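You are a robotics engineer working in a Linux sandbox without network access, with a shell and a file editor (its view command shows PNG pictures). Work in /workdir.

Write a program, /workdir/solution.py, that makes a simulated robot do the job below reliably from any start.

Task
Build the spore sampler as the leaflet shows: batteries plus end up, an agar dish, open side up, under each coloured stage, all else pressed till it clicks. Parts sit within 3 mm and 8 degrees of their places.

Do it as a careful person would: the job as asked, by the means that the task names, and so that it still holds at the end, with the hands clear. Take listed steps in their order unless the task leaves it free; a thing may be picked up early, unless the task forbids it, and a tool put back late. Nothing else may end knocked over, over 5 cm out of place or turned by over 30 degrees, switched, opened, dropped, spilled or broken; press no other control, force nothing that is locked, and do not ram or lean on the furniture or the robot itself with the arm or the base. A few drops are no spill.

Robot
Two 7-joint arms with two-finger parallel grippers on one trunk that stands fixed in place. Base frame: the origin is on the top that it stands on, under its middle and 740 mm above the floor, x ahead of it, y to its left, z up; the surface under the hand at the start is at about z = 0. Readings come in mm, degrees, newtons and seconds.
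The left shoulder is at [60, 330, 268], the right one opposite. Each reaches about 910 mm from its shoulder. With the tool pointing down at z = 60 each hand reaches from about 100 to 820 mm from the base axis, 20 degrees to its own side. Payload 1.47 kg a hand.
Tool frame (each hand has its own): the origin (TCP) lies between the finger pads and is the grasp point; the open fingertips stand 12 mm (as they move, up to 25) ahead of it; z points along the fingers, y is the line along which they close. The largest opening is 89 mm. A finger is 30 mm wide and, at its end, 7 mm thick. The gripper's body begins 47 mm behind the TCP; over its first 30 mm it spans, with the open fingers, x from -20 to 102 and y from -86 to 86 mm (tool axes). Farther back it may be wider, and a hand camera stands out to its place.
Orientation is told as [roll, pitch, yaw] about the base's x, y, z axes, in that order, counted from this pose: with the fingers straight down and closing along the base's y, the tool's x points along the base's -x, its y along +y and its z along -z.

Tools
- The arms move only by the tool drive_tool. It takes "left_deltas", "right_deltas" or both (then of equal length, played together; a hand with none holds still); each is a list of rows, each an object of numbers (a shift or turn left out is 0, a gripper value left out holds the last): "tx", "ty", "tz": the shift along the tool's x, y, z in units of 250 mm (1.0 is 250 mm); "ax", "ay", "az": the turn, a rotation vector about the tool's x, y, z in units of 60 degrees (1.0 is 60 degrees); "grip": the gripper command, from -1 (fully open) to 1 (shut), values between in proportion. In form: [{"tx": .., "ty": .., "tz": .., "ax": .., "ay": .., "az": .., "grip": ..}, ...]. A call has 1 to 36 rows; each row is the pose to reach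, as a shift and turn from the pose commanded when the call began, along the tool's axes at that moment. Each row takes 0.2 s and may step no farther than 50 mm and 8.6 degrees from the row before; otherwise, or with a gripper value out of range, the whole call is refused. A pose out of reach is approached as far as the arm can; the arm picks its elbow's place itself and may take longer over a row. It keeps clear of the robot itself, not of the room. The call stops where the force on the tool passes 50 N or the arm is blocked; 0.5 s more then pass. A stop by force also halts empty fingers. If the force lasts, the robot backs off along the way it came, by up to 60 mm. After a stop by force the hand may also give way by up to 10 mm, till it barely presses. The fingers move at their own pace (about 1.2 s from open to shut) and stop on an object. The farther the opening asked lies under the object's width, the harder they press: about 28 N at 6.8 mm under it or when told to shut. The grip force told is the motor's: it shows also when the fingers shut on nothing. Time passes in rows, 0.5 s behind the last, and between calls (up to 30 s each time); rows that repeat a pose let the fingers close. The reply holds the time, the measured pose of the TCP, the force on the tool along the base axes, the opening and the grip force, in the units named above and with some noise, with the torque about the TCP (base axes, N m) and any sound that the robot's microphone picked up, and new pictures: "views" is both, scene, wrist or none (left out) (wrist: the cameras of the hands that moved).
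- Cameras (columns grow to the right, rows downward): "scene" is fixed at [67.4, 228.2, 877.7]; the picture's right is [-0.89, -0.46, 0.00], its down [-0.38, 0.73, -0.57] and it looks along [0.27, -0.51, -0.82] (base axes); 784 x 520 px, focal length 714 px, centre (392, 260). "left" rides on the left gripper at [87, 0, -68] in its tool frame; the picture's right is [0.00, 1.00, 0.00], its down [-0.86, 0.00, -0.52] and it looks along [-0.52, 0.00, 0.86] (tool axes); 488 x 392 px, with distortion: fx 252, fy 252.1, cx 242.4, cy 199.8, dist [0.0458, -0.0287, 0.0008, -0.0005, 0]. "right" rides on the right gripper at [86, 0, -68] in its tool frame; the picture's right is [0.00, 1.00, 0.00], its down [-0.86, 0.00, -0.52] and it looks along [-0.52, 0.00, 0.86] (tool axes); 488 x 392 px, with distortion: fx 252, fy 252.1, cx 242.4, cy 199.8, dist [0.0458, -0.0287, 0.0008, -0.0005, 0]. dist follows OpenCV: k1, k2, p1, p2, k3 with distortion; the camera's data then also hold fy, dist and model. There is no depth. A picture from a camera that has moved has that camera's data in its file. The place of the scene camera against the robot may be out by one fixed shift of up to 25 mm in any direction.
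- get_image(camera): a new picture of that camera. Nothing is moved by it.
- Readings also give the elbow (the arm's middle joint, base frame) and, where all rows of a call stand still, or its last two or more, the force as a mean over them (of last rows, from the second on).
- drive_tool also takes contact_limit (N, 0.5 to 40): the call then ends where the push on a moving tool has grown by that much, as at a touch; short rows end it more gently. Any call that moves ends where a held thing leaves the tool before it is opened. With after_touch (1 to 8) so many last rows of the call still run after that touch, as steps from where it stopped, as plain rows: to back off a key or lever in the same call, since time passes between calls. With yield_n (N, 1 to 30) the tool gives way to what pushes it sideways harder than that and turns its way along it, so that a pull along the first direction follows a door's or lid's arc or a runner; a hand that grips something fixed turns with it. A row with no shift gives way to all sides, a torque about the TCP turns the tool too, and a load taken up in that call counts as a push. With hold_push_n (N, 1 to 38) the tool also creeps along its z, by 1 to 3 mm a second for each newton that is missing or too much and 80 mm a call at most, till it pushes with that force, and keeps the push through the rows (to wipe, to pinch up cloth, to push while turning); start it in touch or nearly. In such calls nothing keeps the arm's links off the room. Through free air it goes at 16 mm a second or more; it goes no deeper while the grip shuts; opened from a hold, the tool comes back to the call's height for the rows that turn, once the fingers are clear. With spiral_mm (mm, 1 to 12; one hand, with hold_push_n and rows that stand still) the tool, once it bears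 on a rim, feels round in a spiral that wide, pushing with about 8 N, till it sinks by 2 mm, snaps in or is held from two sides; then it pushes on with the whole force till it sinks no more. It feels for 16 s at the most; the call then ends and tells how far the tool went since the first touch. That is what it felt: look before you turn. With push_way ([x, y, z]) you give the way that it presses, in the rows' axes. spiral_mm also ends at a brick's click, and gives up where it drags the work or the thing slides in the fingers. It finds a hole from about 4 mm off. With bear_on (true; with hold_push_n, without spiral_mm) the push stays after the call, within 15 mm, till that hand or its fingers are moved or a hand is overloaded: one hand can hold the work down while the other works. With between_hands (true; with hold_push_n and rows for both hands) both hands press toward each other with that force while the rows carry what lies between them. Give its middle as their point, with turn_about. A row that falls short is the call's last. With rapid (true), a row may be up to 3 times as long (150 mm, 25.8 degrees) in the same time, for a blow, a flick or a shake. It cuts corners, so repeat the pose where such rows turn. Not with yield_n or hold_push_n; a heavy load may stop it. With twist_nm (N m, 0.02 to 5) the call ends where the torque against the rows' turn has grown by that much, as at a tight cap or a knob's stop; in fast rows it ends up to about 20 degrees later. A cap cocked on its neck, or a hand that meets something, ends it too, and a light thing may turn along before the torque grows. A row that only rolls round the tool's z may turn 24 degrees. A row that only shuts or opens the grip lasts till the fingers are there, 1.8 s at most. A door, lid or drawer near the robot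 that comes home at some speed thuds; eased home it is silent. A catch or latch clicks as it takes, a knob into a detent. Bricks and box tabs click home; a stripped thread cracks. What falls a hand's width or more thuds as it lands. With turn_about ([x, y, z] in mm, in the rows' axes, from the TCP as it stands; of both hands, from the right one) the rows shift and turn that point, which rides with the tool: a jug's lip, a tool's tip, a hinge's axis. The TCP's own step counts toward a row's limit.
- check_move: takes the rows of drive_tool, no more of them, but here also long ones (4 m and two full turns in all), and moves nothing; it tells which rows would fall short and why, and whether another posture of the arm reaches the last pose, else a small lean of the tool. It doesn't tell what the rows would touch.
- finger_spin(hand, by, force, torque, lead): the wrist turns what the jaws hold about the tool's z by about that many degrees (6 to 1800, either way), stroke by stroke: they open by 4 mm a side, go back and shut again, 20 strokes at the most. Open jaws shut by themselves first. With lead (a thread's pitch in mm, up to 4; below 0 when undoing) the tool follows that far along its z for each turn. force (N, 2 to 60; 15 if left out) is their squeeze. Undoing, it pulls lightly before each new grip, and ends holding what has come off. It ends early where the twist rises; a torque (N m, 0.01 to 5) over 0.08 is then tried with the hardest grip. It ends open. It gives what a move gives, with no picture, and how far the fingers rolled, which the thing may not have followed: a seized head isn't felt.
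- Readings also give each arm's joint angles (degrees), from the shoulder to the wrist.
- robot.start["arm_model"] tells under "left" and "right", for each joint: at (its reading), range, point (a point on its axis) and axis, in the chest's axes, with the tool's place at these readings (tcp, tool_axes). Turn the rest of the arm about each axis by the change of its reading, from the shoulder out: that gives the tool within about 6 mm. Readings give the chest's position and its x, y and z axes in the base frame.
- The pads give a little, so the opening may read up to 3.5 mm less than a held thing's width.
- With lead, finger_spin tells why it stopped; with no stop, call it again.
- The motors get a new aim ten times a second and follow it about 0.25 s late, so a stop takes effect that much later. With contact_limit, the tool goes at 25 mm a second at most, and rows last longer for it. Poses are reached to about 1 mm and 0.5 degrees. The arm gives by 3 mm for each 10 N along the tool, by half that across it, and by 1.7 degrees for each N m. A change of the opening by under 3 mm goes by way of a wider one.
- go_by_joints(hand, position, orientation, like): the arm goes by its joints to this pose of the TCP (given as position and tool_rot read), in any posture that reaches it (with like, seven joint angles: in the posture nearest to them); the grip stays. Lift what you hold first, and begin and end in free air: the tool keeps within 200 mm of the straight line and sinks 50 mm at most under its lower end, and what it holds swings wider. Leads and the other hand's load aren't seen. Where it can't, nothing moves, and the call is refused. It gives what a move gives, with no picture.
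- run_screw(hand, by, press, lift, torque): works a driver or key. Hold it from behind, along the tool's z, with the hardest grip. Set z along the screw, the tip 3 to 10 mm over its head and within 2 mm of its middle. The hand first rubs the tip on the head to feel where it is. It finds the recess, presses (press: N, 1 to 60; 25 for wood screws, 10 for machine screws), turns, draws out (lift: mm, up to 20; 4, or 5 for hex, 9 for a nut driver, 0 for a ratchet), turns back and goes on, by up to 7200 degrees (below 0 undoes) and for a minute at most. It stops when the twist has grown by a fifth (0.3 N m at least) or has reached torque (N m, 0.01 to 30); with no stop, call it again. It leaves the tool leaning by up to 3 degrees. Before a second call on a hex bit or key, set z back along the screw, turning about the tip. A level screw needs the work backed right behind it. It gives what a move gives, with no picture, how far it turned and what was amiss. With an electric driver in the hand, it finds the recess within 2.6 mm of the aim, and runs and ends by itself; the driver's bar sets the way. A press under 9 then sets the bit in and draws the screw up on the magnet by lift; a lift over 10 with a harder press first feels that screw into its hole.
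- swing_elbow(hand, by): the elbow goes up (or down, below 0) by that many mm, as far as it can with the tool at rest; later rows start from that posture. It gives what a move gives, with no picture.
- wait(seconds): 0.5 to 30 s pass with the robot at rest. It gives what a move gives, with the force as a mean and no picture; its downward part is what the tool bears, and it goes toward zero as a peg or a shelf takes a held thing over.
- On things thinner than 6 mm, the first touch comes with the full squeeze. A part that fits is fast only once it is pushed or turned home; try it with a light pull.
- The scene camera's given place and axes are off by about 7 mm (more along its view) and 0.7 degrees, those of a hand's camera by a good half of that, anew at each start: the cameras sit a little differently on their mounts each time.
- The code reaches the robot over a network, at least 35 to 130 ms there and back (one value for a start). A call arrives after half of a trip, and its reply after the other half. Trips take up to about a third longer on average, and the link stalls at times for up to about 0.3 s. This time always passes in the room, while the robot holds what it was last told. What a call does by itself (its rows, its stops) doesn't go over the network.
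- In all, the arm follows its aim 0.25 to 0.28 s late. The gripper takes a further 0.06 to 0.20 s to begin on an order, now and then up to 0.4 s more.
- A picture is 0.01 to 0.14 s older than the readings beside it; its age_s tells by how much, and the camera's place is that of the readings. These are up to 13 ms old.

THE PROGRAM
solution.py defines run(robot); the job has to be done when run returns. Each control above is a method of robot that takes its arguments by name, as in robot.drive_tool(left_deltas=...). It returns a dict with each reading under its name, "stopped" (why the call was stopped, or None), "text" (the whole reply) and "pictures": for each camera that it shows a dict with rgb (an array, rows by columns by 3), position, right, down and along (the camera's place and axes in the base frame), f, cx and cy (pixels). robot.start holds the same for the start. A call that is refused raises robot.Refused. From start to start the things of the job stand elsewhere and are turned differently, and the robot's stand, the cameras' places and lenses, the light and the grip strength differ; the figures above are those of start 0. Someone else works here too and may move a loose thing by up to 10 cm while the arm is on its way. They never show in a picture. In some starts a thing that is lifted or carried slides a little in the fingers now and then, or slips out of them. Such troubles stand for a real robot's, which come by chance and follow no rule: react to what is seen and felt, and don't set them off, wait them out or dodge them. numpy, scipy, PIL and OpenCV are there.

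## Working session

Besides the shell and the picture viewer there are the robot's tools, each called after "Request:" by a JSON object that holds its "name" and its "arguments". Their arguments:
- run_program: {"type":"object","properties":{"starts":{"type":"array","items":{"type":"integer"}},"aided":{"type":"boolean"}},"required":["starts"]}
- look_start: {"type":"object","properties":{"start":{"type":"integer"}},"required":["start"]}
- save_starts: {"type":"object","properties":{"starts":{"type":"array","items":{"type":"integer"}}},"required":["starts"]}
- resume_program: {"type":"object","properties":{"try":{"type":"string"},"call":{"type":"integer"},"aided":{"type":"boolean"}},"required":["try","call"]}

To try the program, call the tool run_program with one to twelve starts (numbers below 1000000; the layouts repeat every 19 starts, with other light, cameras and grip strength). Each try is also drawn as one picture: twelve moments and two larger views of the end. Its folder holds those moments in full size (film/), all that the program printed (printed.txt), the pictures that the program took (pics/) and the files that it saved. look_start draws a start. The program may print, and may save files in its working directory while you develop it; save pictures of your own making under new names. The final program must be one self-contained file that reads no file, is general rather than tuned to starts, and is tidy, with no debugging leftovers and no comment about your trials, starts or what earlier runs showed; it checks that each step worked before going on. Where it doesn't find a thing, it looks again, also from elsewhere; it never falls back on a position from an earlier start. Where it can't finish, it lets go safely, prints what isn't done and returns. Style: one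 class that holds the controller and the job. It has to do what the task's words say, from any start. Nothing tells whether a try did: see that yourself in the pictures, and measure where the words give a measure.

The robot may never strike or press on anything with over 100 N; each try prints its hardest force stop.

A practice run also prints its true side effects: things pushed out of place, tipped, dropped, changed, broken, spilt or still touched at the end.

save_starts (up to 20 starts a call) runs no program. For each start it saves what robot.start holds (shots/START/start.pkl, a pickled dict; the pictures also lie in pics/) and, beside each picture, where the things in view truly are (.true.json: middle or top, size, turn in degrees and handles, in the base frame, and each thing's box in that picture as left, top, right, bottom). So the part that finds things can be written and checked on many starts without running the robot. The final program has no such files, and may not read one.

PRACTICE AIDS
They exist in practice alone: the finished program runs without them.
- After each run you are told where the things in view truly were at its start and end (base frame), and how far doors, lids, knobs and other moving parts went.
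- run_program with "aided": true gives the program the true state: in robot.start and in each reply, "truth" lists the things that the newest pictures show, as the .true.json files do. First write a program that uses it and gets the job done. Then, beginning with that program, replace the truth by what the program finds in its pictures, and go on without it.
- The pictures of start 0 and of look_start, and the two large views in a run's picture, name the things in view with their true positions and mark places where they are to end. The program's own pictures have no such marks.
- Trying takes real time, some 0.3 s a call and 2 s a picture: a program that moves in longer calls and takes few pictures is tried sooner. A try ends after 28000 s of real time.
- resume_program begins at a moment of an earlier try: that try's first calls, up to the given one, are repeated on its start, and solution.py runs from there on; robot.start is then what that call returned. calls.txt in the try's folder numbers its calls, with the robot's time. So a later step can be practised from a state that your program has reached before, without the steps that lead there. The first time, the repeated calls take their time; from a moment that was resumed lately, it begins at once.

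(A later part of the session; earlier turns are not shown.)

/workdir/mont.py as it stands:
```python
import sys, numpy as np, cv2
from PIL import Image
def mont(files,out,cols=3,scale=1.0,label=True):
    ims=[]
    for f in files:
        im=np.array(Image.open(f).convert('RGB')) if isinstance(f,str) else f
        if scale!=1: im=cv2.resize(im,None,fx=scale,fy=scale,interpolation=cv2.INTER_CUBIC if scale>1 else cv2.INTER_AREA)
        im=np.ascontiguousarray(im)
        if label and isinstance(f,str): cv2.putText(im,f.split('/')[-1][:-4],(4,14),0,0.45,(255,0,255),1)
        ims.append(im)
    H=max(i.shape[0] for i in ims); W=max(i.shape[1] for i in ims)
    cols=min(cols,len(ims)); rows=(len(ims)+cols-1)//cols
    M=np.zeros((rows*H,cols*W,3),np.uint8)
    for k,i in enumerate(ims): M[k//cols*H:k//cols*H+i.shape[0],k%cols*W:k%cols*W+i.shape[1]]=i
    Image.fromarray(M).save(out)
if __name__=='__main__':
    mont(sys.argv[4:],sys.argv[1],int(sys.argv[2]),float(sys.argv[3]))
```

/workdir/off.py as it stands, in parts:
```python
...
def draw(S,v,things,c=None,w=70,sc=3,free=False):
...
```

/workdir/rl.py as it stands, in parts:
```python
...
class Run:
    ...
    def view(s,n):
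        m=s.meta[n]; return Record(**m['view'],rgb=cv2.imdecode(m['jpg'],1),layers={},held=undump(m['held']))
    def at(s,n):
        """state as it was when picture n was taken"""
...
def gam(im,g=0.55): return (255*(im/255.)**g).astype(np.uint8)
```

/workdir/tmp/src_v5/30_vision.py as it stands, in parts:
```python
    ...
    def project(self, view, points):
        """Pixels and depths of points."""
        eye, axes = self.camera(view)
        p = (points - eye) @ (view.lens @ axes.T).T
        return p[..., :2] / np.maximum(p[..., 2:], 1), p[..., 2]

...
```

```bash
cd /workdir && cat src/60_job.py; cat x5.py
```

```text
    # ------------------------------------------------------------------ gripping
    def pick_up(self, part, plan):
        """Grip a part as planned and lift it. Tells whether it is in the hand."""
        hand, position, axes = plan.hand, plan.way.position, plan.way.axes
        self.use(hand)
        self.set_opening(hand, plan.opening)
        if not self.travel(hand, position + HOVER * UP, axes):
            self.failures.append((hand, position, axes))
            return False
        above = max((part.place + part.shape.hull @ part.axes.T)[:, 2]) + 38 - position[2]
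        for height in HOVER, np.clip(above, 20, HOVER - 10):
            if height < HOVER:
                self.drive(hand, position + height * UP, axes)
            seen = self.confirm(part, self.snap(hand))
            if not seen:
                return False
            axes = seen.axes @ part.axes.T @ axes
            position, part = seen.place - axes @ plan.hold.place, seen
        stopped = (self.align(hand, position + height * UP, axes)
                   or self.shift(hand, -height * UP, pace=5, contact_limit=4))
        reached = np.linalg.norm(self.pose(hand)[0] - position) < 3
        if reached and self.grip(hand, part, plan.hold.width):
            self.sight_grip(hand)
            self.shift(hand, HOVER * UP, pace=20)
            return self.holding(hand)
        self.failures.append((hand, position, axes))
        self.set_opening(hand, plan.opening)
        self.rise(hand, position[2] + HOVER)
        if reached or stopped not in (None, "fell short"):
            self.lose(part)
        return False

    def align(self, hand, position, axes):
        """Go to a pose by touch, and make up for what the arm misses it by. Returns why it stopped."""
        stopped = self.drive(hand, position, axes, pace=5, contact_limit=5)
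        for _ in range(2):
            miss = position - self.pose(hand)[0]
            if not stopped and 0.4 < np.linalg.norm(miss[:2]) < 5:
                self.shift(hand, miss)
        return stopped

    def grip(self, hand, part, width):
        """Shut the fingers. Tells whether they stopped on a thing of this width."""
        self.set_opening(hand, 0)
        if not width - 4.5 < self.opening(hand) < width + 2:
            return False
        held = changed(in_axes(part, *self.pose(hand)), hand=hand, width=width)
        self.held[hand] = displaced(held, middle(held) * (0, -1, 0))
        self.forget(part)
        return True

    def in_fingers(self, hand):
        return self.opening(hand) > self.held[hand].width - 6

    def holding(self, hand):
        """Whether the part is still in the fingers. If it isn't, it is sought."""
        if self.in_fingers(hand):
            return True
        place = self.in_room(hand).place
        self.held[hand] = None
        self.rise(hand, self.pose(hand)[0][2] + 40)
        self.seek(place)
        return False

    # ------------------------------------------------------------------ placing
    def bring(self, hand, target, foot):
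        """Bring the held part just over the target, by sight. Returns the target as it was seen."""
        width = self.held[hand].width
        ways = self.ways(hand, self.held[hand], target, (width, width + RELEASE), -1.5)
        if not ways:
            return None
        way = ways[0]
        if not self.travel(hand, way.position + HOVER * UP, way.axes):
            if self.holding(hand):
                self.failures.append((hand, way.position, way.axes))
            return None
        spun = target.axes.T @ way.axes @ self.held[hand].axes
        for first in True, False:
            if not self.holding(hand):
                return None
            view = self.snap(hand)
            self.sight_held(hand, view)
            if foot and first:
                if not self.sight_seat(view, target):
                    return None
                target = self.seat_for(target, foot)
            axes = target.axes @ spun @ self.held[hand].axes.T
            position = target.place - axes @ self.held[hand].place
            if self.align(hand, position + (target.shape.lead + 6) * UP, axes):
                self.back_off(hand)
                return None
        return changed(target, axes=target.axes @ spun) if self.holding(hand) else None

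    def back_off(self, hand):
        if self.holding(hand):
            self.shift(hand, (self.held[hand].shape.lead + 25) * UP, pace=5)
            self.holding(hand)

    def height_over(self, hand, target):
        return self.in_room(hand).place[2] - target.place[2]

    def lower(self, hand, target):
        """Lower the held part by touch on the base or the board. Tells whether it got there."""
        height, clicks = 2.5 if target.seated and target.shape.clicks else -3, self.clicks
        self.shift(hand, 0, rest=2)
        tare = self.force(hand)
        for limit in 3, 4, 5:
            self.shift(hand, (height - self.height_over(hand, target)) * UP, pace=1.5, contact_limit=limit)
            self.shift(hand, 0, rest=2)
            if limit == 4 and self.in_fingers(hand) and 3.5 < self.height_over(hand, target) < target.shape.lead + 2:
                self.shift(hand, 0, hold_push_n=4, spiral_mm=3, push_way=(-self.aim[hand][1][2]).tolist())
                self.aim[hand] = self.pose(hand)
            if not self.in_fingers(hand):
                return False
            force = self.force(hand) - tare
            if np.linalg.norm(force) > 1.5:
                self.shift(hand, np.clip(force * (0.2, 0.2, 0.3), -2, 2))
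            if self.clicks > clicks or self.height_over(hand, target) < (3.5 if height > 0 else 2):
                return True
        return False

    def lower_on_stack(self, hand, target):
        """Bring the held part to where it can slip into its seat. Tells whether it hangs there freely.

        A gripped part that bore on the stack would lever its lower joints open. So it
        goes by small steps, and moves away from where it touches.
        """
        axes, tare = self.aim[hand][1], self.load(hand)
        foot = axes @ self.held[hand].place
        goal = target.place - foot + (target.shape.lead + 0.3 if target.shape.clicks else 2) * UP
        for _ in range(4):
            for height in STEP * np.arange(1 if target.shape.clicks else 3, -1, -1):
                if self.step(hand, goal + height * UP, axes) or not self.in_fingers(hand):
                    return False
                if self.force(hand)[2] > tare[0, 2] + 2:
                    force, torque = self.load(hand) - tare
                    if force[2] > 1.5:
                        break
            else:
                return True
            self.step(hand, goal + 4 * UP, axes)
            goal += 1.2 * unit(np.cross(torque - np.cross(foot, force), UP))
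        return False

    def press(self, hand, limit):
        """Press down by small steps, till it clicks or the push has grown to the limit.

        Under the push the arm gives outward. That would lever the stack open, so the steps
        make up for it. Returns the height that the tool came down to.
        """
        position, axes = self.pose(hand)
        inward = unit((self.arms[hand].shoulder - position) * (1, 1, 0))
        clicks, tare, push, free = self.clicks, self.load(hand)[0, 2], 0, position
        for depth in STEP * np.arange(1, 18):
            if self.clicks > clicks or push > limit:
                break
            self.step(hand, position - depth * UP + inward * GIVE * (push + 2) * (push > 1.2), axes)
            push = self.force(hand)[2] - tare
            free = position - depth * UP if push < 1.2 else free
        if self.clicks == clicks:
            self.load(hand)
        reached = self.pose(hand)[0][2]
        self.step(hand, free, axes)
        self.step(hand, position, axes)
        return reached

    def press_home(self, hand, part, limits):
        """Press on a part that lies on its seat, with the fingertips. Tells whether it is in its seat."""
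        axes, corner, clicks = self.aim[hand][1], 0, self.clicks
        if angle(axes[:, 2], -UP) < 8:
            axes = swing(axes[:, 2], -UP) @ axes
        else:
            corner = -15 * np.sign(axes[2, 0])
        home = part.place + part.shape.top * UP - axes @ (corner, 0, fingertip(PINCH))
        self.rise(hand, home[2] + 16)
        self.drive(hand, home + 16 * UP, axes, opening=PINCH, rest=3)
        if self.drive(hand, home + 6 * UP, axes, pace=3, contact_limit=3):
            self.shift(hand, 2 * UP)
        for limit in limits:
            height = self.press(hand, limit) - home[2]
            if not self.unclicked or self.clicks > clicks and height < 3:
                return True
        return -4 < height < 3

    def push_down(self, part, limit):
        """Grip a part on its seat and push it down."""
        for grip in self.grips(part)[:4]:
            hand, position, axes = grip.hand, grip.way.position, grip.way.axes
            self.use(hand)
            self.set_opening(hand, grip.opening)
            if self.travel(hand, position + HOVER * UP, axes):
                self.align(hand, position, axes)
                reached = np.linalg.norm(self.pose(hand)[0] - position) < 2
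                if reached:
                    self.set_opening(hand, 0)
                    self.press(hand, limit)
                    self.set_opening(hand, grip.opening)
                self.rise(hand, position[2] + HOVER)
                if reached:
                    return

    def mend(self):
        """Close the joints that haven't clicked, or have come undone.

        A joint clicks only if its own part is pushed, and a push may undo the joints
        under it, the lowest first. So the stack is gone over from above.
        """
        stack = self.stack_under(self.base.place)
        others = [part for part in self.parts if part.seated and part.shape.clicks and not part.shape.tiers]
        for sweep, limit in (stack[:1], 8), (stack[:2], 8), (stack, 12), (others, 20), (stack, 20):
            for part in sweep[::-1]:
                if self.unclicked:
                    self.push_down(part, limit)

    def put(self, hand, target, foot=None):
        """Put the held part at the target and let it go. Tells whether it is there, as it should be."""
        target = self.bring(hand, target, foot)
        if not target:
            return False
        clicks, heard = target.seated and target.shape.clicks, self.clicks
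        self.unclicked += clicks
        lower = self.lower_on_stack if target.seated and self.stack_under(target.place) else self.lower
        if not lower(hand, target):
            self.back_off(hand)
            self.unclicked = max(self.unclicked - clicks, 0)
            return False
        self.set_opening(hand, self.held[hand].width + RELEASE)
        self.held[hand] = None
        self.remember(target)
        home = not (clicks and self.unclicked) or self.press_home(hand, target, (7, 10, 14, 20))
        self.rise(hand, self.pose(hand)[0][2] + 60)
        if home and (not target.seated or clicks and self.clicks > heard or self.sits(hand, target)):
            return True
        self.unclicked = max(self.unclicked - clicks, 0)
        self.lose(target)
        return False

    def free_spots(self, part, lying=False):
        """Places on the board where the part can stand, or lie, by itself."""
        spots = patch(np.arange(-120, 121, 30), np.arange(-270, 271, 30), BOARD.height)
        spots = self.board.place + spots @ self.board.axes.T
        room = gaps(spots + 5 * UP, np.vstack([self.surroundings(part), self.cloths]))
        cost = np.linalg.norm(spots - part.place, axis=1) / 10 - np.minimum(room, 80)
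        if part.hand:
            cost += np.abs(np.linalg.norm(spots - self.arms[part.hand].shoulder, axis=1) - 500) ** 2 / 1000
        chosen = []
        for i in np.argsort(cost):
            if room[i] > 45 and all(np.linalg.norm(spots[i] - spot) > 50 for spot in chosen):
                chosen.append(spots[i])
        yaws = np.arange(0, 360, 90 if lying or not part.shape.radius else 360)
        return [changed(part, place=spot - UP * (part.shape.hull @ axes[2]).min(), axes=axes,
                        hand=None, seated=False, inspected=False)
                for spot in chosen[:6] for axes in turn(UP, yaws) @ turn((0, 1, 0), 90 * lying)]

    def set_aside(self, hand):
        """Put the held part down on a free spot: standing, lying, or else just as it hangs."""
        for lying in False, True:
            for spot in self.free_spots(self.in_room(hand), lying) if self.held[hand] else ():
                if self.held[hand]:
                    self.put(hand, spot)
        if self.held[hand]:
            part = self.in_room(hand)
            over = self.pose(hand)[0] - middle(part) + 140 * UP
            any(self.travel(hand, spot.place + over, self.aim[hand][1]) for spot in self.free_spots(part))
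            self.shift(hand, -self.aim[hand][0][2] * UP, pace=10, contact_limit=3)
            self.set_opening(hand, min(part.width + RELEASE, FULL_OPENING))
            part, self.held[hand] = self.in_room(hand), None
            self.rise(hand, self.pose(hand)[0][2] + HOVER)
            self.seek(middle(part))

    # ------------------------------------------------------------------ the job
    def plan_for(self, part, foot, last=False):
        """A plan to take the part to its seat, else to where it can be gripped better.

        A part that can't be set upright in one move is laid on its side first.
        """
        for leans, least in ((LEANS, 0.5), (RARE_LEANS, -1))[:1 if last else 2]:
            grips = self.grips(part, leans, least)
            plan = self.plan_move(grips, [self.seat_for(part, foot)]) or self.plan_move(grips, self.free_spots(part))
            for spot in self.free_spots(part, lying=True) if tilt(part) > 45 and not (plan or last) else ():
                plan = self.plan_move(grips, [spot])
                if plan and self.plan_for(spot, foot, last=True):
                    break
            if plan:
                return plan
        return None

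    def loose(self, kind):
        """The loose parts of a kind, the nearest to the seat first."""
        parts = [part for part in self.parts if part.shape is SHAPES[kind] and not part.seated]
        return sorted(parts, key=lambda part: np.linalg.norm(part.place - self.seat))

    def install(self, kind, foot):
        """One step of the leaflet. Tells whether the part ended on its seat."""
        self.failures, self.phantoms, self.doubted = [], [], []
        searches = 0
        for _ in range(ATTEMPTS):
            self.seat = self.base.place + self.base.axes @ foot
            if not self.loose(kind):
                searches, self.phantoms = searches + 1, []
                if searches > 2:
                    return False
                self.seek(self.base.place)
                continue
            for part in self.loose(kind):
                plan = part.inspected and self.plan_for(part, foot)
                if plan or not part.inspected:
                    break
            if not plan:
                if part.inspected:
                    del self.failures[:1]
                self.lose(part)
            elif self.pick_up(part, plan):
                hand = plan.hand
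                for _ in range(3 if plan.target.seated else 0):
                    if self.held[hand] and self.put(hand, self.seat_for(part, foot), foot):
                        return True
                if not plan.target.seated:
                    self.put(hand, plan.target)
                self.set_aside(hand)
        return False

    def build(self):
        """Do the leaflet's steps in their order, and say what is left undone."""
        done = unfastened = 0
        if self.survey():
            if self.missing():
                self.seek(self.base.place)
            while done < len(STEPS) and self.install(*STEPS[done]):
                self.mend()
                done, unfastened, self.unclicked = done + 1, unfastened + self.unclicked, 0
        for hand in HANDS:
            self.park(hand)
        if done < len(STEPS):
            print("Not fitted:", ", ".join(SHAPES[kind].name for kind, _ in STEPS[done:]))
        if unfastened:
            print("Joints that didn't click:", unfastened)
        if done == len(STEPS) and not unfastened:
            print("The spore sampler is built.")


def run(robot):
    SporeSampler(robot).build()

# stress: a short job in which every kind of part is dropped once
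STEPS[:]=STEPS[:4]+[("purple",(-5,0,46)),("cone",(-5,0,68)),("cap",(-5,0,96.3)),STEPS[-1]]
_bring=Dev.bring
def bring(s,hand,target,foot):
    if not hasattr(s,'messed'): s.messed=set(); s.rng=np.random.default_rng(int(abs(s.base.place[1]*1000)))
    name=target.shape.name
    if foot and name not in s.messed:
        s.messed.add(name); spots=s.free_spots(s.in_room(hand)); w=s.held[hand].width
        for k in range(40):
            spot=spots[s.rng.integers(len(spots))].place
            R=tool_axes(s.rng.uniform(0,360),s.rng.uniform(-75,75))
            if angle((R@s.held[hand].axes)[:,2],UP)<55-k: continue
            p=spot+UP*s.rng.uniform(120,150)-R@middle(s.held[hand])
            if s.is_free(hand,p,R) and s.travel(hand,p,R): break
        if s.holding(hand):
            s.say('DROP',name,'tilt %.0f'%tilt(s.in_room(hand)),_r(middle(s.in_room(hand))),brief=False)
            s.set_opening(hand,min(w+25,88)); s.set_opening(hand,0); s.holding(hand)
        return None
    return _bring(s,hand,target,foot)
Dev.bring=bring; Dev.limit=1800
```

```bash
cd /workdir && cat rl.py sub.py sv.sh lg.sh; ls runs | tail -30; cat t15.py; cat t52.py; cat t26.py; cat mock.py
```

```text
"""load a run's meta.pkl"""
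from off import *
byname={s.name:s for s in list(SHAPES.values())+[BASE,BOARD]}
def undump(d): return d and Record(**dict(d,shape=byname[d['shape']]))
class Run:
    def __init__(s,name):
        D=pickle.load(open('/workdir/runs/%s/meta.pkl'%name,'rb')); s.meta=D['meta']; s.S=SporeSampler(FakeRobot(D['start'])); s.start=D['start']
    def view(s,n):
        m=s.meta[n]; return Record(**m['view'],rgb=cv2.imdecode(m['jpg'],1),layers={},held=undump(m['held']))
    def at(s,n):
        """state as it was when picture n was taken"""
        m=s.meta[n]; S=s.S; S.mount=m['mount']; S.parts=[undump(p) for p in m['parts']]; S.base=undump(m['base']); S.board=undump(m['board']); S.fixtures=m['fixtures']; S.cloths=m['cloths']
        v=s.view(n); h=v.hand; p,R=v.tool; S.state=dict(S.state); S.active=h
        S.state[h+'_position']=p; S.state[h+'_tool_rot']=Rotation.from_matrix(R@TOOL_DOWN).as_euler('xyz',degrees=True); S.state[h+'_gripper_width']=v.opening
        S.state[h+'_joint angles']=S.inverse(h,p,R)[0][0]; S.aim[h]=(p,R)
        S.held=dict.fromkeys(HANDS)
        if v.held: S.held[h]=changed(v.held,place=(v.held.place-p)@R,axes=R.T@v.held.axes)
        return S,v
def gam(im,g=0.55): return (255*(im/255.)**g).astype(np.uint8)
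def sub(f,a,b):
    f='/workdir/src/'+f; s=open(f).read(); assert s.count(a)==1,(f,s.count(a),a); open(f,'w').write(s.replace(a,b))
def method(f,name,text):
    """replace a whole method"""
    import re
    f='/workdir/src/'+f; s=open(f).read(); m=re.search(r'(    @staticmethod\n)?    def %s\(.*?(?=\n\n    (def |@|# -)|\n\n\n|\n\Z)'%name,s,re.S); assert m,name
    s=s[:m.start()]+text.strip('\n')+s[m.end():] if text else s[:m.start()]+s[m.end():].lstrip('\n')
    open(f,'w').write(s)
#!/bin/sh
# sv.sh run [from to]: recovery events
awk -v a=${2:-0} -v b=${3:-99999} '$1>=a && $1<=b' /workdir/runs/$1/log.txt | grep -E "DROP|found|gone|lower.*False|grip False|sits False|home.*False|travel False|plan|left the tool|FAILED|ABORT|follow|END" | grep -v "GO refused" | sed 's/, / /g; s/  */ /g; s/battery cover/cover/; s/\.[0-9] / /g; s/\.[0-9]\]/]/g; s/stopped.*held thing left.*w/LEFT TOOL w/; s/ like / l/; s/ match / m/; s/ F \[.*//; s/^\([0-9]*\) [0-9]*s/\1/' | sed "s/ cost//; s/ open [0-9]*//; s/ ERR\[[-0-9 ]*\]/ T/; s/Ttilt/T/; s/ T tilt/ T/; s/agar //; s/inlet //; s/dust //; s/flow //; s/ stage//" | cut -c1-110
#!/bin/sh
# lg.sh run from to
awk -v a=$2 -v b=$3 '$1>=a && $1<=b' /workdir/runs/$1/log.txt | grep -v 'EV None | stopped in row [0-9]* ([a-z]* hand): the force on the tool changed' | sed 's/ *| stopped in row [0-9]* ([a-z]* hand): the force on the tool changed.*//; s/, / /g; s/  */ /g' | cut -c1-160
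026_start4
027_start0
027_start2
027_start3
027_start6
028_start4
029_start50
029_start51
029_start52
029_start53
029_start54
029_start55
029_start56
029_start57
029_start58
029_start59
029_start60
029_start61
030_start57
030_start58
030_start61
030_start62
030_start63
030_start64
030_start65
030_start66
030_start67
030_start68
030_start69
030_start70
from off import *
cal=pickle.load(open('tmp/cal.pkl','rb'))
def kind(n):
    for k in SHAPES:
        if k in n.split() and not (k=='battery' and 'cover' in n): return k
Ls=[int(a) for a in sys.argv[1:]]
for L,f in sets().items():
    if Ls and L not in Ls: continue
    S,V,T=load(f); t=[t for t in T if 'base' in t['name']][0]
    S.mount=cal[L]
    S.base=S.fit(thing_at(BASE,np.r_[t['centre'][:2],t['foot_top_z'][0]],turn(UP,t['yaw'])),V,[2,2,1,0,0,2])
    t0=time.time(); S.find_fixtures(V); S.find_parts(V)
    o='L%d %ds parts %d'%(L,time.time()-t0,len(S.parts))
    for p in S.parts:
        k=kind(p.shape.name+' x') or ('battery' if p.shape.name=='battery' else 'cover'); tt=[t for t in T if kind(t['name'])==k]
        d=[np.linalg.norm(middle(p)-t['centre']) for t in tt]
        bad=tt and (min(d)>3.5 or abs(tilt(p)-tt[np.argmin(d)]['tilt'])>8)
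        if bad or p.likeness<0.4 or p.match<0.45: o+=' | %s l%.2f m%.2f'%(k,p.likeness,p.match)+('[!%.0fmm tilt %.0f/%s @%s]'%(min(d),tilt(p),tt[np.argmin(d)]['tilt'],tt[np.argmin(d)]['centre']) if bad else '')
    print(o,flush=True)
    pickle.dump([(p.shape.name,p.place,p.axes) for p in S.parts],open('tmp/parts%d.pkl'%L,'wb'))
from t26 import *
import copy
rng=np.random.default_rng(int(sys.argv[1])); N=int(sys.argv[2])
P=np.array([p for L in range(19) for n,p,a in pickle.load(open('tmp/parts%d.pkl'%L,'rb'))])
def rest(S,shape,xy,axes):
    """drop it: tilt if astride the board's edge"""
    t=thing_at(shape,np.r_[xy-axes[:2,2]*shape.height/2,0],axes)
    pts=lambda t:t.place+shape.hull@t.axes.T
    b=S.board; loc=(np.r_[xy,0]-b.place)@b.axes; d=np.abs(loc[:2])-(170,317); k=d.argmax()
    out=b.axes[:,k]*np.sign(loc[k]); ext=((pts(t)-middle(t))@out).max()
    if d[k]<=0: z=9
    elif d[k]>ext-2: z=0
    else:
        if shape.name in('battery','flow meter') or abs(axes[2,2])<.5: return None
        a=np.degrees(np.arctan2(9,ext+d[k])); t=displaced(t,0,turn(np.cross(UP,out),a)); z=0
    t.place[2]+=z-pts(t)[:,2].min(); t.inspected=True; return t
for L in rng.permutation(19)[:N]:
    S=scene(L)[0]; parts=list(S.parts)
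    for rep in range(10):
        kind=rng.choice(['battery','battery','meter','cover','cover','dish','dish','cap','cone','green'])
        old=[p for p in parts if p.shape is SHAPES[kind]][0]; S.parts=[p for p in parts if p is not old]
        u=rng.random(); lean=90 if u<(0.5 if kind in('battery','meter') else 0.15) else 180 if u>0.85 and kind not in('battery','meter') else 0
        if lean==90 and kind=='cone': lean=123
        for _ in range(200):
            xy=P[rng.integers(len(P))][:2]+rng.normal(0,30,2)
            t=rest(S,SHAPES[kind],xy,turn(UP,rng.uniform(0,360))@turn((0,1,0),lean))
            if t and gaps(t.place+t.shape.hull@t.axes.T,np.vstack([S.surroundings(),S.cloths])).min()>8: break
        S.parts.append(t); foot=[f for k,f in STEPS if k==kind][0]; S.seat=S.base.place+S.base.axes@foot
        t0=time.time(); steps=[]; q=t
        for i in range(4):
            p=S.plan_for(q,foot); steps.append(p and '%s%.0f>%s'%(p.hand[0],p.cost,'seat' if p.target.seated else '%.0f'%tilt(p.target)))
            if not p or p.target.seated: break
            q=p.target; S.remember(q)
        print('L',L,kind,np.round(t.place),'tilt %.0f'%tilt(t),steps,'%.0fs'%(time.time()-t0),'' if p and p.target.seated else 'FAIL',flush=True)
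        if not(p and p.target.seated): pickle.dump((L,kind,t.place,t.axes),open('tmp/fail_%d_%s_%d.pkl'%(L,kind,rep),'wb'))
from off import *
cal=pickle.load(open('tmp/cal.pkl','rb')); byname={s.name:s for s in SHAPES.values()}
def scene(L,d='tmp'):
    S,V,T=load(sets()[L]); t=[t for t in T if 'base' in t['name']][0]; S.mount=cal[L]
    S.base=thing_at(BASE,np.r_[t['centre'][:2],t['foot_top_z'][0]],turn(UP,t['yaw'])); S.find_fixtures(V)
    for n,p,a in pickle.load(open(d+'/parts%d.pkl'%L,'rb')): S.parts.append(S.settled(thing_at(byname[n],p,a)))
    S.active='left'; return S,V,T
if __name__=='__main__':
  for L in (4,5,13):
    for d in ('tmp/src_v1','tmp'):
        S,V,T=scene(L,d); p=[p for p in S.parts if tilt(p)>60][0]; print(L,d,p.place,p.axes[:,2])
    for hold in S.holds(p):
        r=[]
        for h in HANDS:
            w=S.ways(h,hold,p,(hold.width,hold.width+7)); 
            if w: r.append((h,'%.1f'%w[0].cost,'pitch %.0f'%angle(w[0].axes[:,2],-UP),'seat',len(S.ways(h,hold,S.seat_for(p,(66,16,12)),(26,35))),'free',[len(S.ways(h,hold,t,(26,35))) for t in S.free_spots(p)]))
        if r: print('  lean %.0f'%angle(hold.axes[:,2],-UP),hold.place,r)
"""kinematic mock: no vision, tests planning/travel/job logic"""
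from off import *
exec(compile(open('dev_tail.py').read(),'tail','exec'))
cal=pickle.load(open('tmp/cal.pkl','rb')); byname={s.name:s for s in SHAPES.values()}
class Mock:
    Refused=RuntimeError
    def __init__(s,start): s.start=start; s.st={k:v for k,v in start.items() if k not in('pictures','truth')}; s.st['t']=0
    def setpose(s,h,p,R,q=None):
        s.st[h+'_position']=list(p); s.st[h+'_tool_rot']=Rotation.from_matrix(R@TOOL_DOWN).as_euler('xyz',degrees=True).tolist()
        if q is None:
            q,l=s.S.inverse(h,p,R); q=q[0]
            if l[0]<0: print('   !! drive beyond reach',h,p,l)
        s.st[h+'_joint angles']=list(q)
    def drive_tool(s,contact_limit=None,**k):
        (key,rows),=k.items(); h=key.split('_')[0]; p,R=s.S.pose(h); r=rows[-1]; heard=None; stopped=None
        p=p+R@np.array([r['tx'],r['ty'],r['tz']])*250; R=R@spin(np.array([r['ax'],r['ay'],r['az']])*60)
        s.setpose(h,p,R); s.st['t']+=0.5+0.2*len(rows)
        if 'grip' in r: s.st[h+'_gripper_width']=(1-r['grip'])*44.4 if r['grip']<1 else s.S.w
        return dict(s.st,stopped=stopped,heard=heard)
    def go_by_joints(s,hand,position,orientation,like):
        s.st['t']+=1+np.abs(np.array(like)-s.S.joints(hand)).max()/30
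        s.setpose(hand,position,Rotation.from_euler('xyz',orientation,degrees=True).as_matrix()@TOOL_DOWN,like); return dict(s.st,stopped=None,heard='snap' if s.S.trace and len(s.S.trace)>6 and s.S.unclicked else None)
    def wait(s,seconds): return dict(s.st,stopped=None)
class M(Dev):
    limit=3000
    def snap(s,h): s.meta.append(0); return Record(n=len(s.meta),hand=h)
    def sight(s,t,v,sl): return changed(t,likeness=1,match=1)
    def sight_held(s,h,v): pass
    def sight_grip(s,h): pass
    def gone(s,p,v): return False
    def shown(s,p,v): return 99
    def sits(s,h,p): return True
    def grip(s,h,p,w): s.w=w; return super().grip(h,p,w)
    def lose(s,p): s.look_round(s.active,middle(p),240,4); p.inspected=True
    def take_stock(s,v): return []
    def survey(s):
        base,parts,fx,s.base,s.parts,s.fixtures=s.base,s.parts,s.fixtures,None,[],s.fixtures[:6]
        for hand in HANDS: s.drive(hand,np.r_[s.pose(hand)[0][:2],360])
        n=[len(s.scan(h)) for h in HANDS]; s.base,s.fixtures=base,fx
        n+=[len(s.look_round(h,base.place+46*UP,200,6)) for h in HANDS[::-1]]; s.parts=parts
        [setattr(p,"inspected",tilt(p)<1) for p in parts]; s.say("views",n,brief=True); return True
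for L,f in sets().items():
    if sys.argv[1:] and str(L) not in sys.argv[1:]: continue
    S0,V,T=load(f); t=[t for t in T if 'base' in t['name']][0]; S0.mount=cal[L]
    S0.base=thing_at(BASE,np.r_[t['centre'][:2],t['foot_top_z'][0]],turn(UP,t['yaw'])); S0.find_fixtures(V)
    R=Mock(S0.robot.start); S=R.S=M(R)
    S.base,S.board,S.fixtures,S.cloths=S0.base,S0.board,S0.fixtures,S0.cloths
    for n,p,a in pickle.load(open('tmp/parts%d.pkl'%L,'rb')): S.parts.append(S.settled(thing_at(byname[n],p,a)))
    t0=time.time(); print('L',L,end=' '); S.build(); print('\n'.join(S.brief)); print('t %.0f calls %d pics %d cpu %.0f'%(S.t,S.ncall,len(S.meta),time.time()-t0),flush=True)
    open('tmp/mock%d.txt'%L,'w').write('\n'.join(S.lines))
```

```bash
cd /workdir && for r in runs/014_* runs/029_* runs/030_*; do [ -f $r/log.txt ] && grep -n -i "left the tool\|leaves\|left the\|slip\|thud" $r/log.txt | head -8 | sed "s|^|$(basename $r) |" | cut -c1-170; done | head -90
```

```text
014_start44 24:71 149s   EV None | stopped in row 1 (left hand): the held thing left the tool; the commanded pose is now the measured one w 0.0
014_start49 56:152 271s   EV thud | stopped (right hand): the held thing left the tool; the commanded pose is now the measured one w 0.1
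029_start50 103:264 418s   EV None | stopped (right hand): the held thing left the tool; the commanded pose is now the measured one w 0.0
029_start50 179:408 652s   EV None | stopped in row 3 (right hand): the held thing left the tool; the commanded pose is now the measured one w 0.0
029_start50 188:432 692s   EV thud | stopped (right hand): the held thing left the tool; the commanded pose is now the measured one w 0.1
029_start53 135:323 472s   EV None | stopped (right hand): the held thing left the tool; the commanded pose is now the measured one w 0.0
029_start53 150:345 501s   EV None | stopped in row 4 (right hand): the held thing left the tool; the commanded pose is now the measured one w 0.4
029_start53 185:426 600s   EV None | stopped in row 4 (right hand): the held thing left the tool; the commanded pose is now the measured one w 0.0
029_start55 111:289 459s   EV None | stopped in row 4 (left hand): the held thing left the tool; the commanded pose is now the measured one w 0.2
029_start56 100:252 390s   EV None | stopped in row 5 (right hand): the held thing left the tool; the commanded pose is now the measured one w 0.0
030_start57 27:77 165s   EV thud | None w 50.9
030_start57 79:204 403s   EV thud | None w 88.6
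030_start58 26:78 169s   EV thud | None w 51.0
030_start58 87:234 442s   EV thud | None w 88.0
030_start58 154:414 768s   EV thud | None w 63.8
030_start58 180:479 869s   EV thud | None w 81.1
030_start58 245:641 1161s   EV thud | None w 44.8
030_start58 295:922 1508s   EV thud | None w 52.4
030_start58 320:986 1597s   EV thud | None w 43.7
030_start61 27:80 164s   EV thud | None w 51.1
030_start62 102:289 561s   EV thud | None w 67.8
030_start63 26:75 163s   EV thud | None w 50.6
030_start63 77:206 381s   EV None | stopped (right hand): the held thing left the tool; the commanded pose is now the measured one w 0.1
030_start63 102:305 623s   EV None | stopped in row 4 (right hand): the held thing left the tool; the commanded pose is now the measured one w 5.1
030_start63 192:558 1119s   EV thud | None w 64.5
030_start63 213:613 1197s   EV thud | None w 81.4
030_start63 282:777 1488s   EV thud | None w 11.9
030_start63 283:778 1489s   EV None | stopped (left hand): the held thing left the tool; the commanded pose is now the measured one w 0.0
030_start64 26:78 160s   EV thud | None w 51.0
030_start64 70:260 716s   EV None | stopped in row 4 (left hand): the held thing left the tool; the commanded pose is now the measured one w 0.1
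030_start64 71:261 717s   EV None | stopped in row 1 (left hand): the held thing left the tool; the commanded pose is now the measured one w 0.1
030_start65 26:77 173s   EV thud | None w 50.8
030_start65 72:190 365s   EV thud | None w 68.0
030_start65 96:248 444s   EV thud | None w 63.8
030_start65 118:299 511s   EV thud | None w 81.5
030_start65 156:411 676s   EV thud | None w 44.7
030_start66 27:76 161s   EV thud | None w 50.8
030_start66 81:227 430s   EV thud | None w 68.3
030_start67 32:84 173s   EV thud | None w 50.8
030_start67 90:238 455s   EV thud | None w 67.9
030_start68 26:81 177s   EV thud | None w 51.0
030_start68 99:261 458s   EV thud | None w 64.1
030_start68 123:312 524s   EV thud | None w 81.4
030_start68 162:410 679s   EV thud | None w 45.1
030_start68 212:677 1012s   EV thud | None w 52.1
030_start69 27:79 167s   EV thud | None w 50.4
030_start69 159:435 777s   EV thud | None w 64.5
030_start69 187:494 859s   EV thud | None w 80.9
030_start69 226:608 1036s   EV thud | None w 44.9
030_start70 98:284 553s   EV thud | None w 67.9
030_start70 130:364 732s   EV thud | None w 64.0
030_start70 152:415 802s   EV thud | None w 80.8
030_start70 240:811 1338s   EV thud | None w 52.4
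030_start70 266:889 1436s   EV thud | None w 43.7
```

```bash
cd /workdir && cat off.py && for s in 62 63 66 67; do echo "== $s"; ./sv.sh 030_start$s | head -42; done
```

```text
"""offline harness"""
import pickle,glob,sys,time,numpy as np,cv2
from mont import mont
np.set_printoptions(precision=2,suppress=True,linewidth=170)
exec(compile(''.join(open(f).read() for f in sorted(glob.glob('/workdir/src/*.py'))),'sol','exec'))
class FakeRobot:
    Refused=RuntimeError
    def __init__(s,start): s.start=start
def sets():
    F={}
    for f in glob.glob('runs/008_*/pics.pkl')+glob.glob('runs/009_*/pics.pkl')+glob.glob('runs/010_*/pics.pkl'):
        F[int(f.split('start')[1].split('/')[0])%19]=f
    return dict(sorted(F.items()))
def mk(S,p):
    S.state=p['read']; v=S.view_of(p['cam'],p); v.tag=p['tag']; v.truth=p['truth']; return v
def load(f):
    D=pickle.load(open(f,'rb'))
    if isinstance(D,list):
        n=int(f.split('start')[1].split('/')[0])%19
        D=dict(pics=D,start=pickle.load(open('shots/%d/start.pkl'%n,'rb')))
    S=SporeSampler(FakeRobot(D['start'])); V=[mk(S,p) for p in D['pics']]
    T=[]
    for tr in [D['start'].get('truth')]+[p['truth'] for p in D['pics']]:
        for t in tr or []:
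            if not any(t['name']==u['name'] and np.hypot(*np.subtract(t['centre'],u['centre'])[:2])<8 for u in T): T.append(t)
    return S,V,T
def draw(S,v,things,c=None,w=70,sc=3,free=False):
    im=v.rgb.copy()
    if free: im=(im*(0.5+0.5*S.layer(v,'free')[...,None])).astype(np.uint8)
    if c is None and w: c=S.project(v,middle(things[0]))[0]
    if w:
        o=np.rint(c-w).astype(int); im=cv2.warpAffine(im,np.array([[1,0,-o[0]],[0,1,-o[1]]],float),(2*w,2*w))
    else: o=np.zeros(2)
    im=cv2.resize(im,None,fx=sc,fy=sc,interpolation=cv2.INTER_CUBIC)
    for t in things:
        for a in (S.edges_seen(v,t,S.screens(t))[1]-o+0.5)*sc-0.5:
            if abs(a).max()<5000: cv2.circle(im,(int(round(a[0])),int(round(a[1]))),1 if sc>1.5 else 0,(255,0,255),-1)
    return im
== 62
60 plan battery [312 -251 9] tilt 0 left 11 lean 0/0 w 26 seat True cpu 3.7
73 DROP battery tilt 64 [298 179 143]
84 found [29 32] battery [274 125 58] tilt 167 l0.51 m0.77 T168 cpu 3
84 plan battery [274 125 58] tilt 168 right 23 lean 135/34 w 26 seat False cpu 31.8
124 found [38 41] battery [545 -298 14] tilt 91 l0.55 m0.78 T90 cpu 14
124 plan battery [545 -298 14] tilt 92 right 25 lean 60/33 w 26 seat False cpu 8.6
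162 found [47 50] battery [478 -295 9] tilt 0 l0.54 m0.70 T0 cpu 1
162 plan battery [478 -295 9] tilt 0 right 10 lean 0/0 w 26 seat True cpu 3.3
193 found [57 60] battery [298 240 21] tilt 90 l0.51 m0.74 T90 cpu 9
193 plan battery [298 240 21] tilt 90 right 21 lean 60/30 w 26 seat False cpu 11.7
232 found [66 69] battery [291 237 9] tilt 0 l0.39 m0.80 T0 cpu 17
232 plan battery [291 237 9] tilt 0 right 10 lean 0/0 w 26 seat True cpu 3.5
266 found [76 79] cover [156 -32 6] tilt 7 l0.46 m0.56 cpu 6
266 plan cover [156 -32 6] tilt 7 right 8 lean 0/7 w 43 seat True cpu 3.6
288 DROP cover tilt 69 [268 239 154]
297 found [83 85] cover [340 228 31] tilt 179 l0.73 m0.84 cpu 7
305 found [86 89] cover [340 228 31] tilt 179 l0.74 m0.84 cpu 13
305 plan cover [340 228 31] tilt 179 left 32 lean 135/46 w 77 seat False cpu 14.0
313 gone [91] yellow [382 173 9] tilt 0 l0.60 m0.77 T0
323 found [92 95] yellow [334 138 9] tilt 0 l0.64 m0.83 T0 cpu 2
323 plan cover [339 228 31] tilt 179 left 30 lean 135/46 w 77 seat False cpu 14.0
358 found [101 104] cover [272 240 30] tilt 90 l0.50 m0.68 cpu 25
358 plan cover [272 240 30] tilt 90 left 23 lean 70/20 w 77 seat True cpu 2.2
406 found [113 116] cover [388 211 31] tilt 179 l0.81 m0.92 cpu 14
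406 plan cover [388 211 31] tilt 180 left 27 lean 135/45 w 77 seat False cpu 19.4
445 found [122 125] cover [270 239 30] tilt 90 l0.42 m0.66 cpu 60
445 plan cover [270 239 30] tilt 91 left 23 lean 70/21 w 77 seat True cpu 2.2
499 found [134 137] cover [388 209 31] tilt 179 l0.80 m0.90 cpu 15
499 plan cover [388 209 31] tilt 180 left 27 lean 135/45 w 77 seat False cpu 19.3
532 found [143 146] cover [269 239 30] tilt 90 l0.47 m0.66 cpu 58
532 plan cover [269 239 30] tilt 90 left 23 lean 70/20 w 77 seat True cpu 2.0
584 found [155 158] cover [387 209 30] tilt 179 l0.80 m0.88 cpu 14
584 FAILED cover
587 END t 1222 net 0 pops 0
== 63
59 plan battery [302 -139 9] tilt 0 left 11 lean 0/0 w 26 seat True cpu 3.0
74 DROP battery tilt 40 [357 -370 128]
89 gone [29 30 31 32] meter [303 -299 9] tilt 0 l0.33 m0.83 T90
89 found [29 32] battery [351 -332 22] tilt 91 l0.55 m0.79 T90 cpu 43
89 found [29 32] meter [293 -292 18] tilt 90 l0.43 m0.78 T90 cpu 43
89 plan battery [351 -332 22] tilt 92 right 21 lean 45/47 w 26 seat False cpu 10.3
128 found [38 41] battery [387 -310 9] tilt 0 l0.52 m0.80 T0 cpu 2
128 plan battery [387 -310 9] tilt 0 right 11 lean 0/0 w 26 seat True cpu 4.0
156 plan battery [257 5 9] tilt 0 right 11 lean 0/0 w 26 seat True cpu 3.3
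192 found [54 57] cover [180 -448 6] tilt 7 l0.65 m0.76 cpu 6
192 plan cover [180 -448 6] tilt 7 right 15 lean 30/35 w 43 seat True cpu 6.7
206 EV None | LEFT TOOL w 0.1
206 travel False right [258 -428 165] -> [357 -322 174] cpu 0.1
246 found [65 78] cover [188 -575 0] tilt 0 l0.76 m0.79 cpu 7
257 found [79 82] cover [188 -575 22] tilt 179 l0.78 m0.91 cpu 9
257 plan cover [188 -575 22] tilt 180 right 22 lean 150/30 w 77 seat False cpu 12.3
293 found [88 91] cover [387 -321 29] tilt 89 l0.46 m0.70 cpu 75
293 plan cover [387 -321 29] tilt 89 right 22 lean 60/29 w 77 seat True cpu 1.5
305 EV None | LEFT TOOL w 5.1
314 found [95 98] cover [387 -320 29] tilt 89 l0.51 m0.73 cpu 31
314 plan cover [387 -320 29] tilt 89 right 23 lean 60/29 w 77 seat True cpu 1.7
359 found [105 108] cover [447 -331 30] tilt 90 l0.47 m0.70 cpu 124
359 plan cover [447 -331 30] tilt 91 right 22 lean 60/31 w 77 seat True cpu 1.9
400 found [115 118] cover [450 -321 30] tilt 90 l0.42 m0.66 cpu 143
400 plan cover [450 -321 30] tilt 90 right 23 lean 60/30 w 77 seat True cpu 1.9
453 found [127 130] cover [446 -340 30] tilt 179 l0.79 m0.89 cpu 14
453 plan cover [446 -340 30] tilt 179 right 35 lean 135/46 w 77 seat False cpu 12.6
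460 gone [132] dish [484 -182 9] tilt 0 l0.77 m0.81 T0
469 found [133 136] dish [484 -182 9] tilt 0 l0.79 m0.91 T0 cpu 2
469 plan cover [446 -340 30] tilt 179 right 35 lean 135/46 w 77 seat False cpu 12.0
510 found [142 145] cover [442 -311 31] tilt 90 l0.54 m0.65 cpu 35
510 plan cover [442 -311 31] tilt 91 right 41 lean 88/3 w 77 seat True cpu 1.9
541 plan dish [484 -182 9] tilt 0 right 7 lean 0/0 w 39 seat True cpu 1.8
557 DROP dish tilt 54 [447 -311 156]
568 found [154 157] dish [445 -292 9] tilt 0 l0.68 m0.90 T0 cpu 2
568 plan dish [445 -292 9] tilt 0 right 7 lean 0/0 w 39 seat True cpu 2.7
593 plan purple [279 -202 9] tilt 0 left 7 lean 0/0 w 56 seat True cpu 2.1
612 DROP purple tilt 69 [297 -9 152]
624 gone [167 168 169 170] cap [380 93 9] tilt 0 l0.69 m0.96 T0
624 found [167 170] purple [355 69 44] tilt 135 l0.66 m0.59 T135 cpu 23
624 found [167 170] cap [377 94 11] tilt 14 l0.42 m0.59 T0 cpu 23
632 found [171 174] purple [355 69 44] tilt 136 l0.59 m0.50 T135 cpu 7
== 66
60 plan battery [398 -265 9] tilt 0 left 11 lean 0/0 w 26 seat True cpu 3.7
75 DROP battery tilt 68 [298 -351 152]
90 found [29 32] battery [308 -317 21] tilt 90 l0.52 m0.79 T90 cpu 16
90 plan battery [104 -110 0] tilt 0 left 12 lean 0/0 w 26 seat True cpu 3.5
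122 plan battery [308 -317 21] tilt 90 left 27 lean 70/20 w 26 seat False cpu 5.9
160 found [44 47] battery [239 -349 9] tilt 0 l0.41 m0.67 T0 cpu 1
160 plan battery [239 -349 9] tilt 0 left 15 lean 15/15 w 26 seat True cpu 4.0
191 plan cover [259 -145 9] tilt 0 left 10 lean 0/0 w 43 seat True cpu 2.0
210 found [56 59] cover [260 -146 9] tilt 0 l0.57 m0.70 cpu 6
210 plan cover [260 -146 9] tilt 0 left 11 lean 15/15 w 43 seat True cpu 2.0
226 DROP cover tilt 75 [389 -260 151]
241 found [63 66] cover [441 -219 31] tilt 179 l0.68 m0.85 cpu 13
241 plan cover [441 -219 31] tilt 180 right 21 lean 135/45 w 77 seat False cpu 8.3
269 lower cover False from [0 0 11] to [1 0 7]
288 lower cover False from [0 0 11] to [-0 0 3]
309 lower cover False from [0 -0 11] to [0 -0 3]
328 lower cover False from [-0 -0 11] to [0 -1 3]
517 found [148 161] cover [298 -352 31] tilt 90 l0.30 m0.55 cpu 66
585 found [180 193] cover [298 -351 30] tilt 91 l0.32 m0.62 cpu 74
651 FAILED cover
653 END t 1665 net 0 pops 0
== 67
59 plan battery [280 -314 9] tilt 0 left 11 lean 0/0 w 26 seat True cpu 3.7
82 travel False left [190 -48 260] -> [297 -0 165] cpu 0.9
83 DROP battery tilt 56 [297 -29 153]
94 found [29 32] battery [342 -45 21] tilt 90 l0.57 m0.67 T90 cpu 15
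94 plan battery [342 -45 21] tilt 90 left 23 lean 90/30 w 50 seat False cpu 20.6
116 plan battery [393 -459 9] tilt 0 right 13 lean 0/0 w 26 seat True cpu 4.5
154 found [44 47] battery [297 42 21] tilt 90 l0.55 m0.81 T90 cpu 16
154 plan battery [297 42 21] tilt 90 right 21 lean 60/30 w 26 seat False cpu 13.1
193 found [53 56] battery [296 31 9] tilt 0 l0.47 m0.84 T0 cpu 1
193 plan battery [296 31 9] tilt 0 right 11 lean 0/0 w 26 seat True cpu 3.2
221 plan cover [372 -373 9] tilt 0 right 7 lean 0/0 w 43 seat True cpu 2.7
237 DROP cover tilt 70 [358 -419 145]
248 found [66 69] cover [347 -396 47] tilt 89 l0.44 m0.62 cpu 86
248 plan cover [347 -396 47] tilt 90 right 19 lean 45/45 w 43 seat True cpu 2.5
287 found [76 79] cover [353 -354 30] tilt 180 l0.79 m0.88 T180 cpu 13
287 plan cover [353 -354 30] tilt 180 right 22 lean 150/30 w 77 seat False cpu 10.9
321 found [85 88] cover [357 -365 29] tilt 89 l0.56 m0.63 T90 cpu 30
321 plan cover [357 -365 29] tilt 90 right 22 lean 60/30 w 77 seat True cpu 1.5
366 lower cover False from [0 0 11] to [0 0 10]
385 lower cover False from [-0 -0 11] to [-0 -1 10]
406 lower cover False from [0 -0 11] to [1 -1 10]
423 lower cover False from [-0 -0 11] to [-0 0 10]
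456 found [108 111] cover [417 -448 30] tilt 179 l0.77 m0.85 cpu 14
456 plan cover [417 -448 30] tilt 180 right 27 lean 135/45 w 77 seat False cpu 16.6
489 found [117 120] cover [348 -450 30] tilt 88 l0.45 m0.75 T90 cpu 90
489 plan cover [348 -450 30] tilt 89 right 22 lean 45/44 w 77 seat True cpu 2.5
625 found [172 185] cover [349 -450 30] tilt 89 l0.32 m0.69 T90 cpu 68
633 found [186 189] cover [348 -450 30] tilt 90 l0.53 m0.69 cpu 58
633 plan cover [348 -450 30] tilt 90 right 23 lean 60/30 w 77 seat True cpu 2.3
705 found [210 223] cover [469 276 21] tilt 85 l0.36 m0.31 T90 cpu 71
715 found [224 227] cover [750 260 7] tilt 27 l0.39 m0.55 T90 cpu 44
721 found [228 230] cover [693 84 21] tilt 174 l0.40 m0.50 T90 cpu 20
731 ABORT
```

```bash
cd /workdir && cat > t60.py <<'E'
from rl import *
cases=[('030_start62',101,(272,240,30)),('030_start63',88,(387,-321,30)),('030_start67',66,(347,-396,47)),('030_start67',85,(357,-365,29))]
ims=[]
for r,n,c in cases:
    R=Run(r)
    for k in range(4):
        S,v=R.at(n+k); ims.append(gam(draw(S,v,[],c=S.project(v,np.array(c,float))[0],w=65,sc=2.4),0.5))
cv2.imwrite('tmp/a.png',np.vstack([np.hstack(ims[i:i+4]) for i in range(0,16,4)])[...,::-1])
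print([t for t in R.view(85).truth if 'cover' in t['name']])
E
python3 t60.py
```

```text
[]
```

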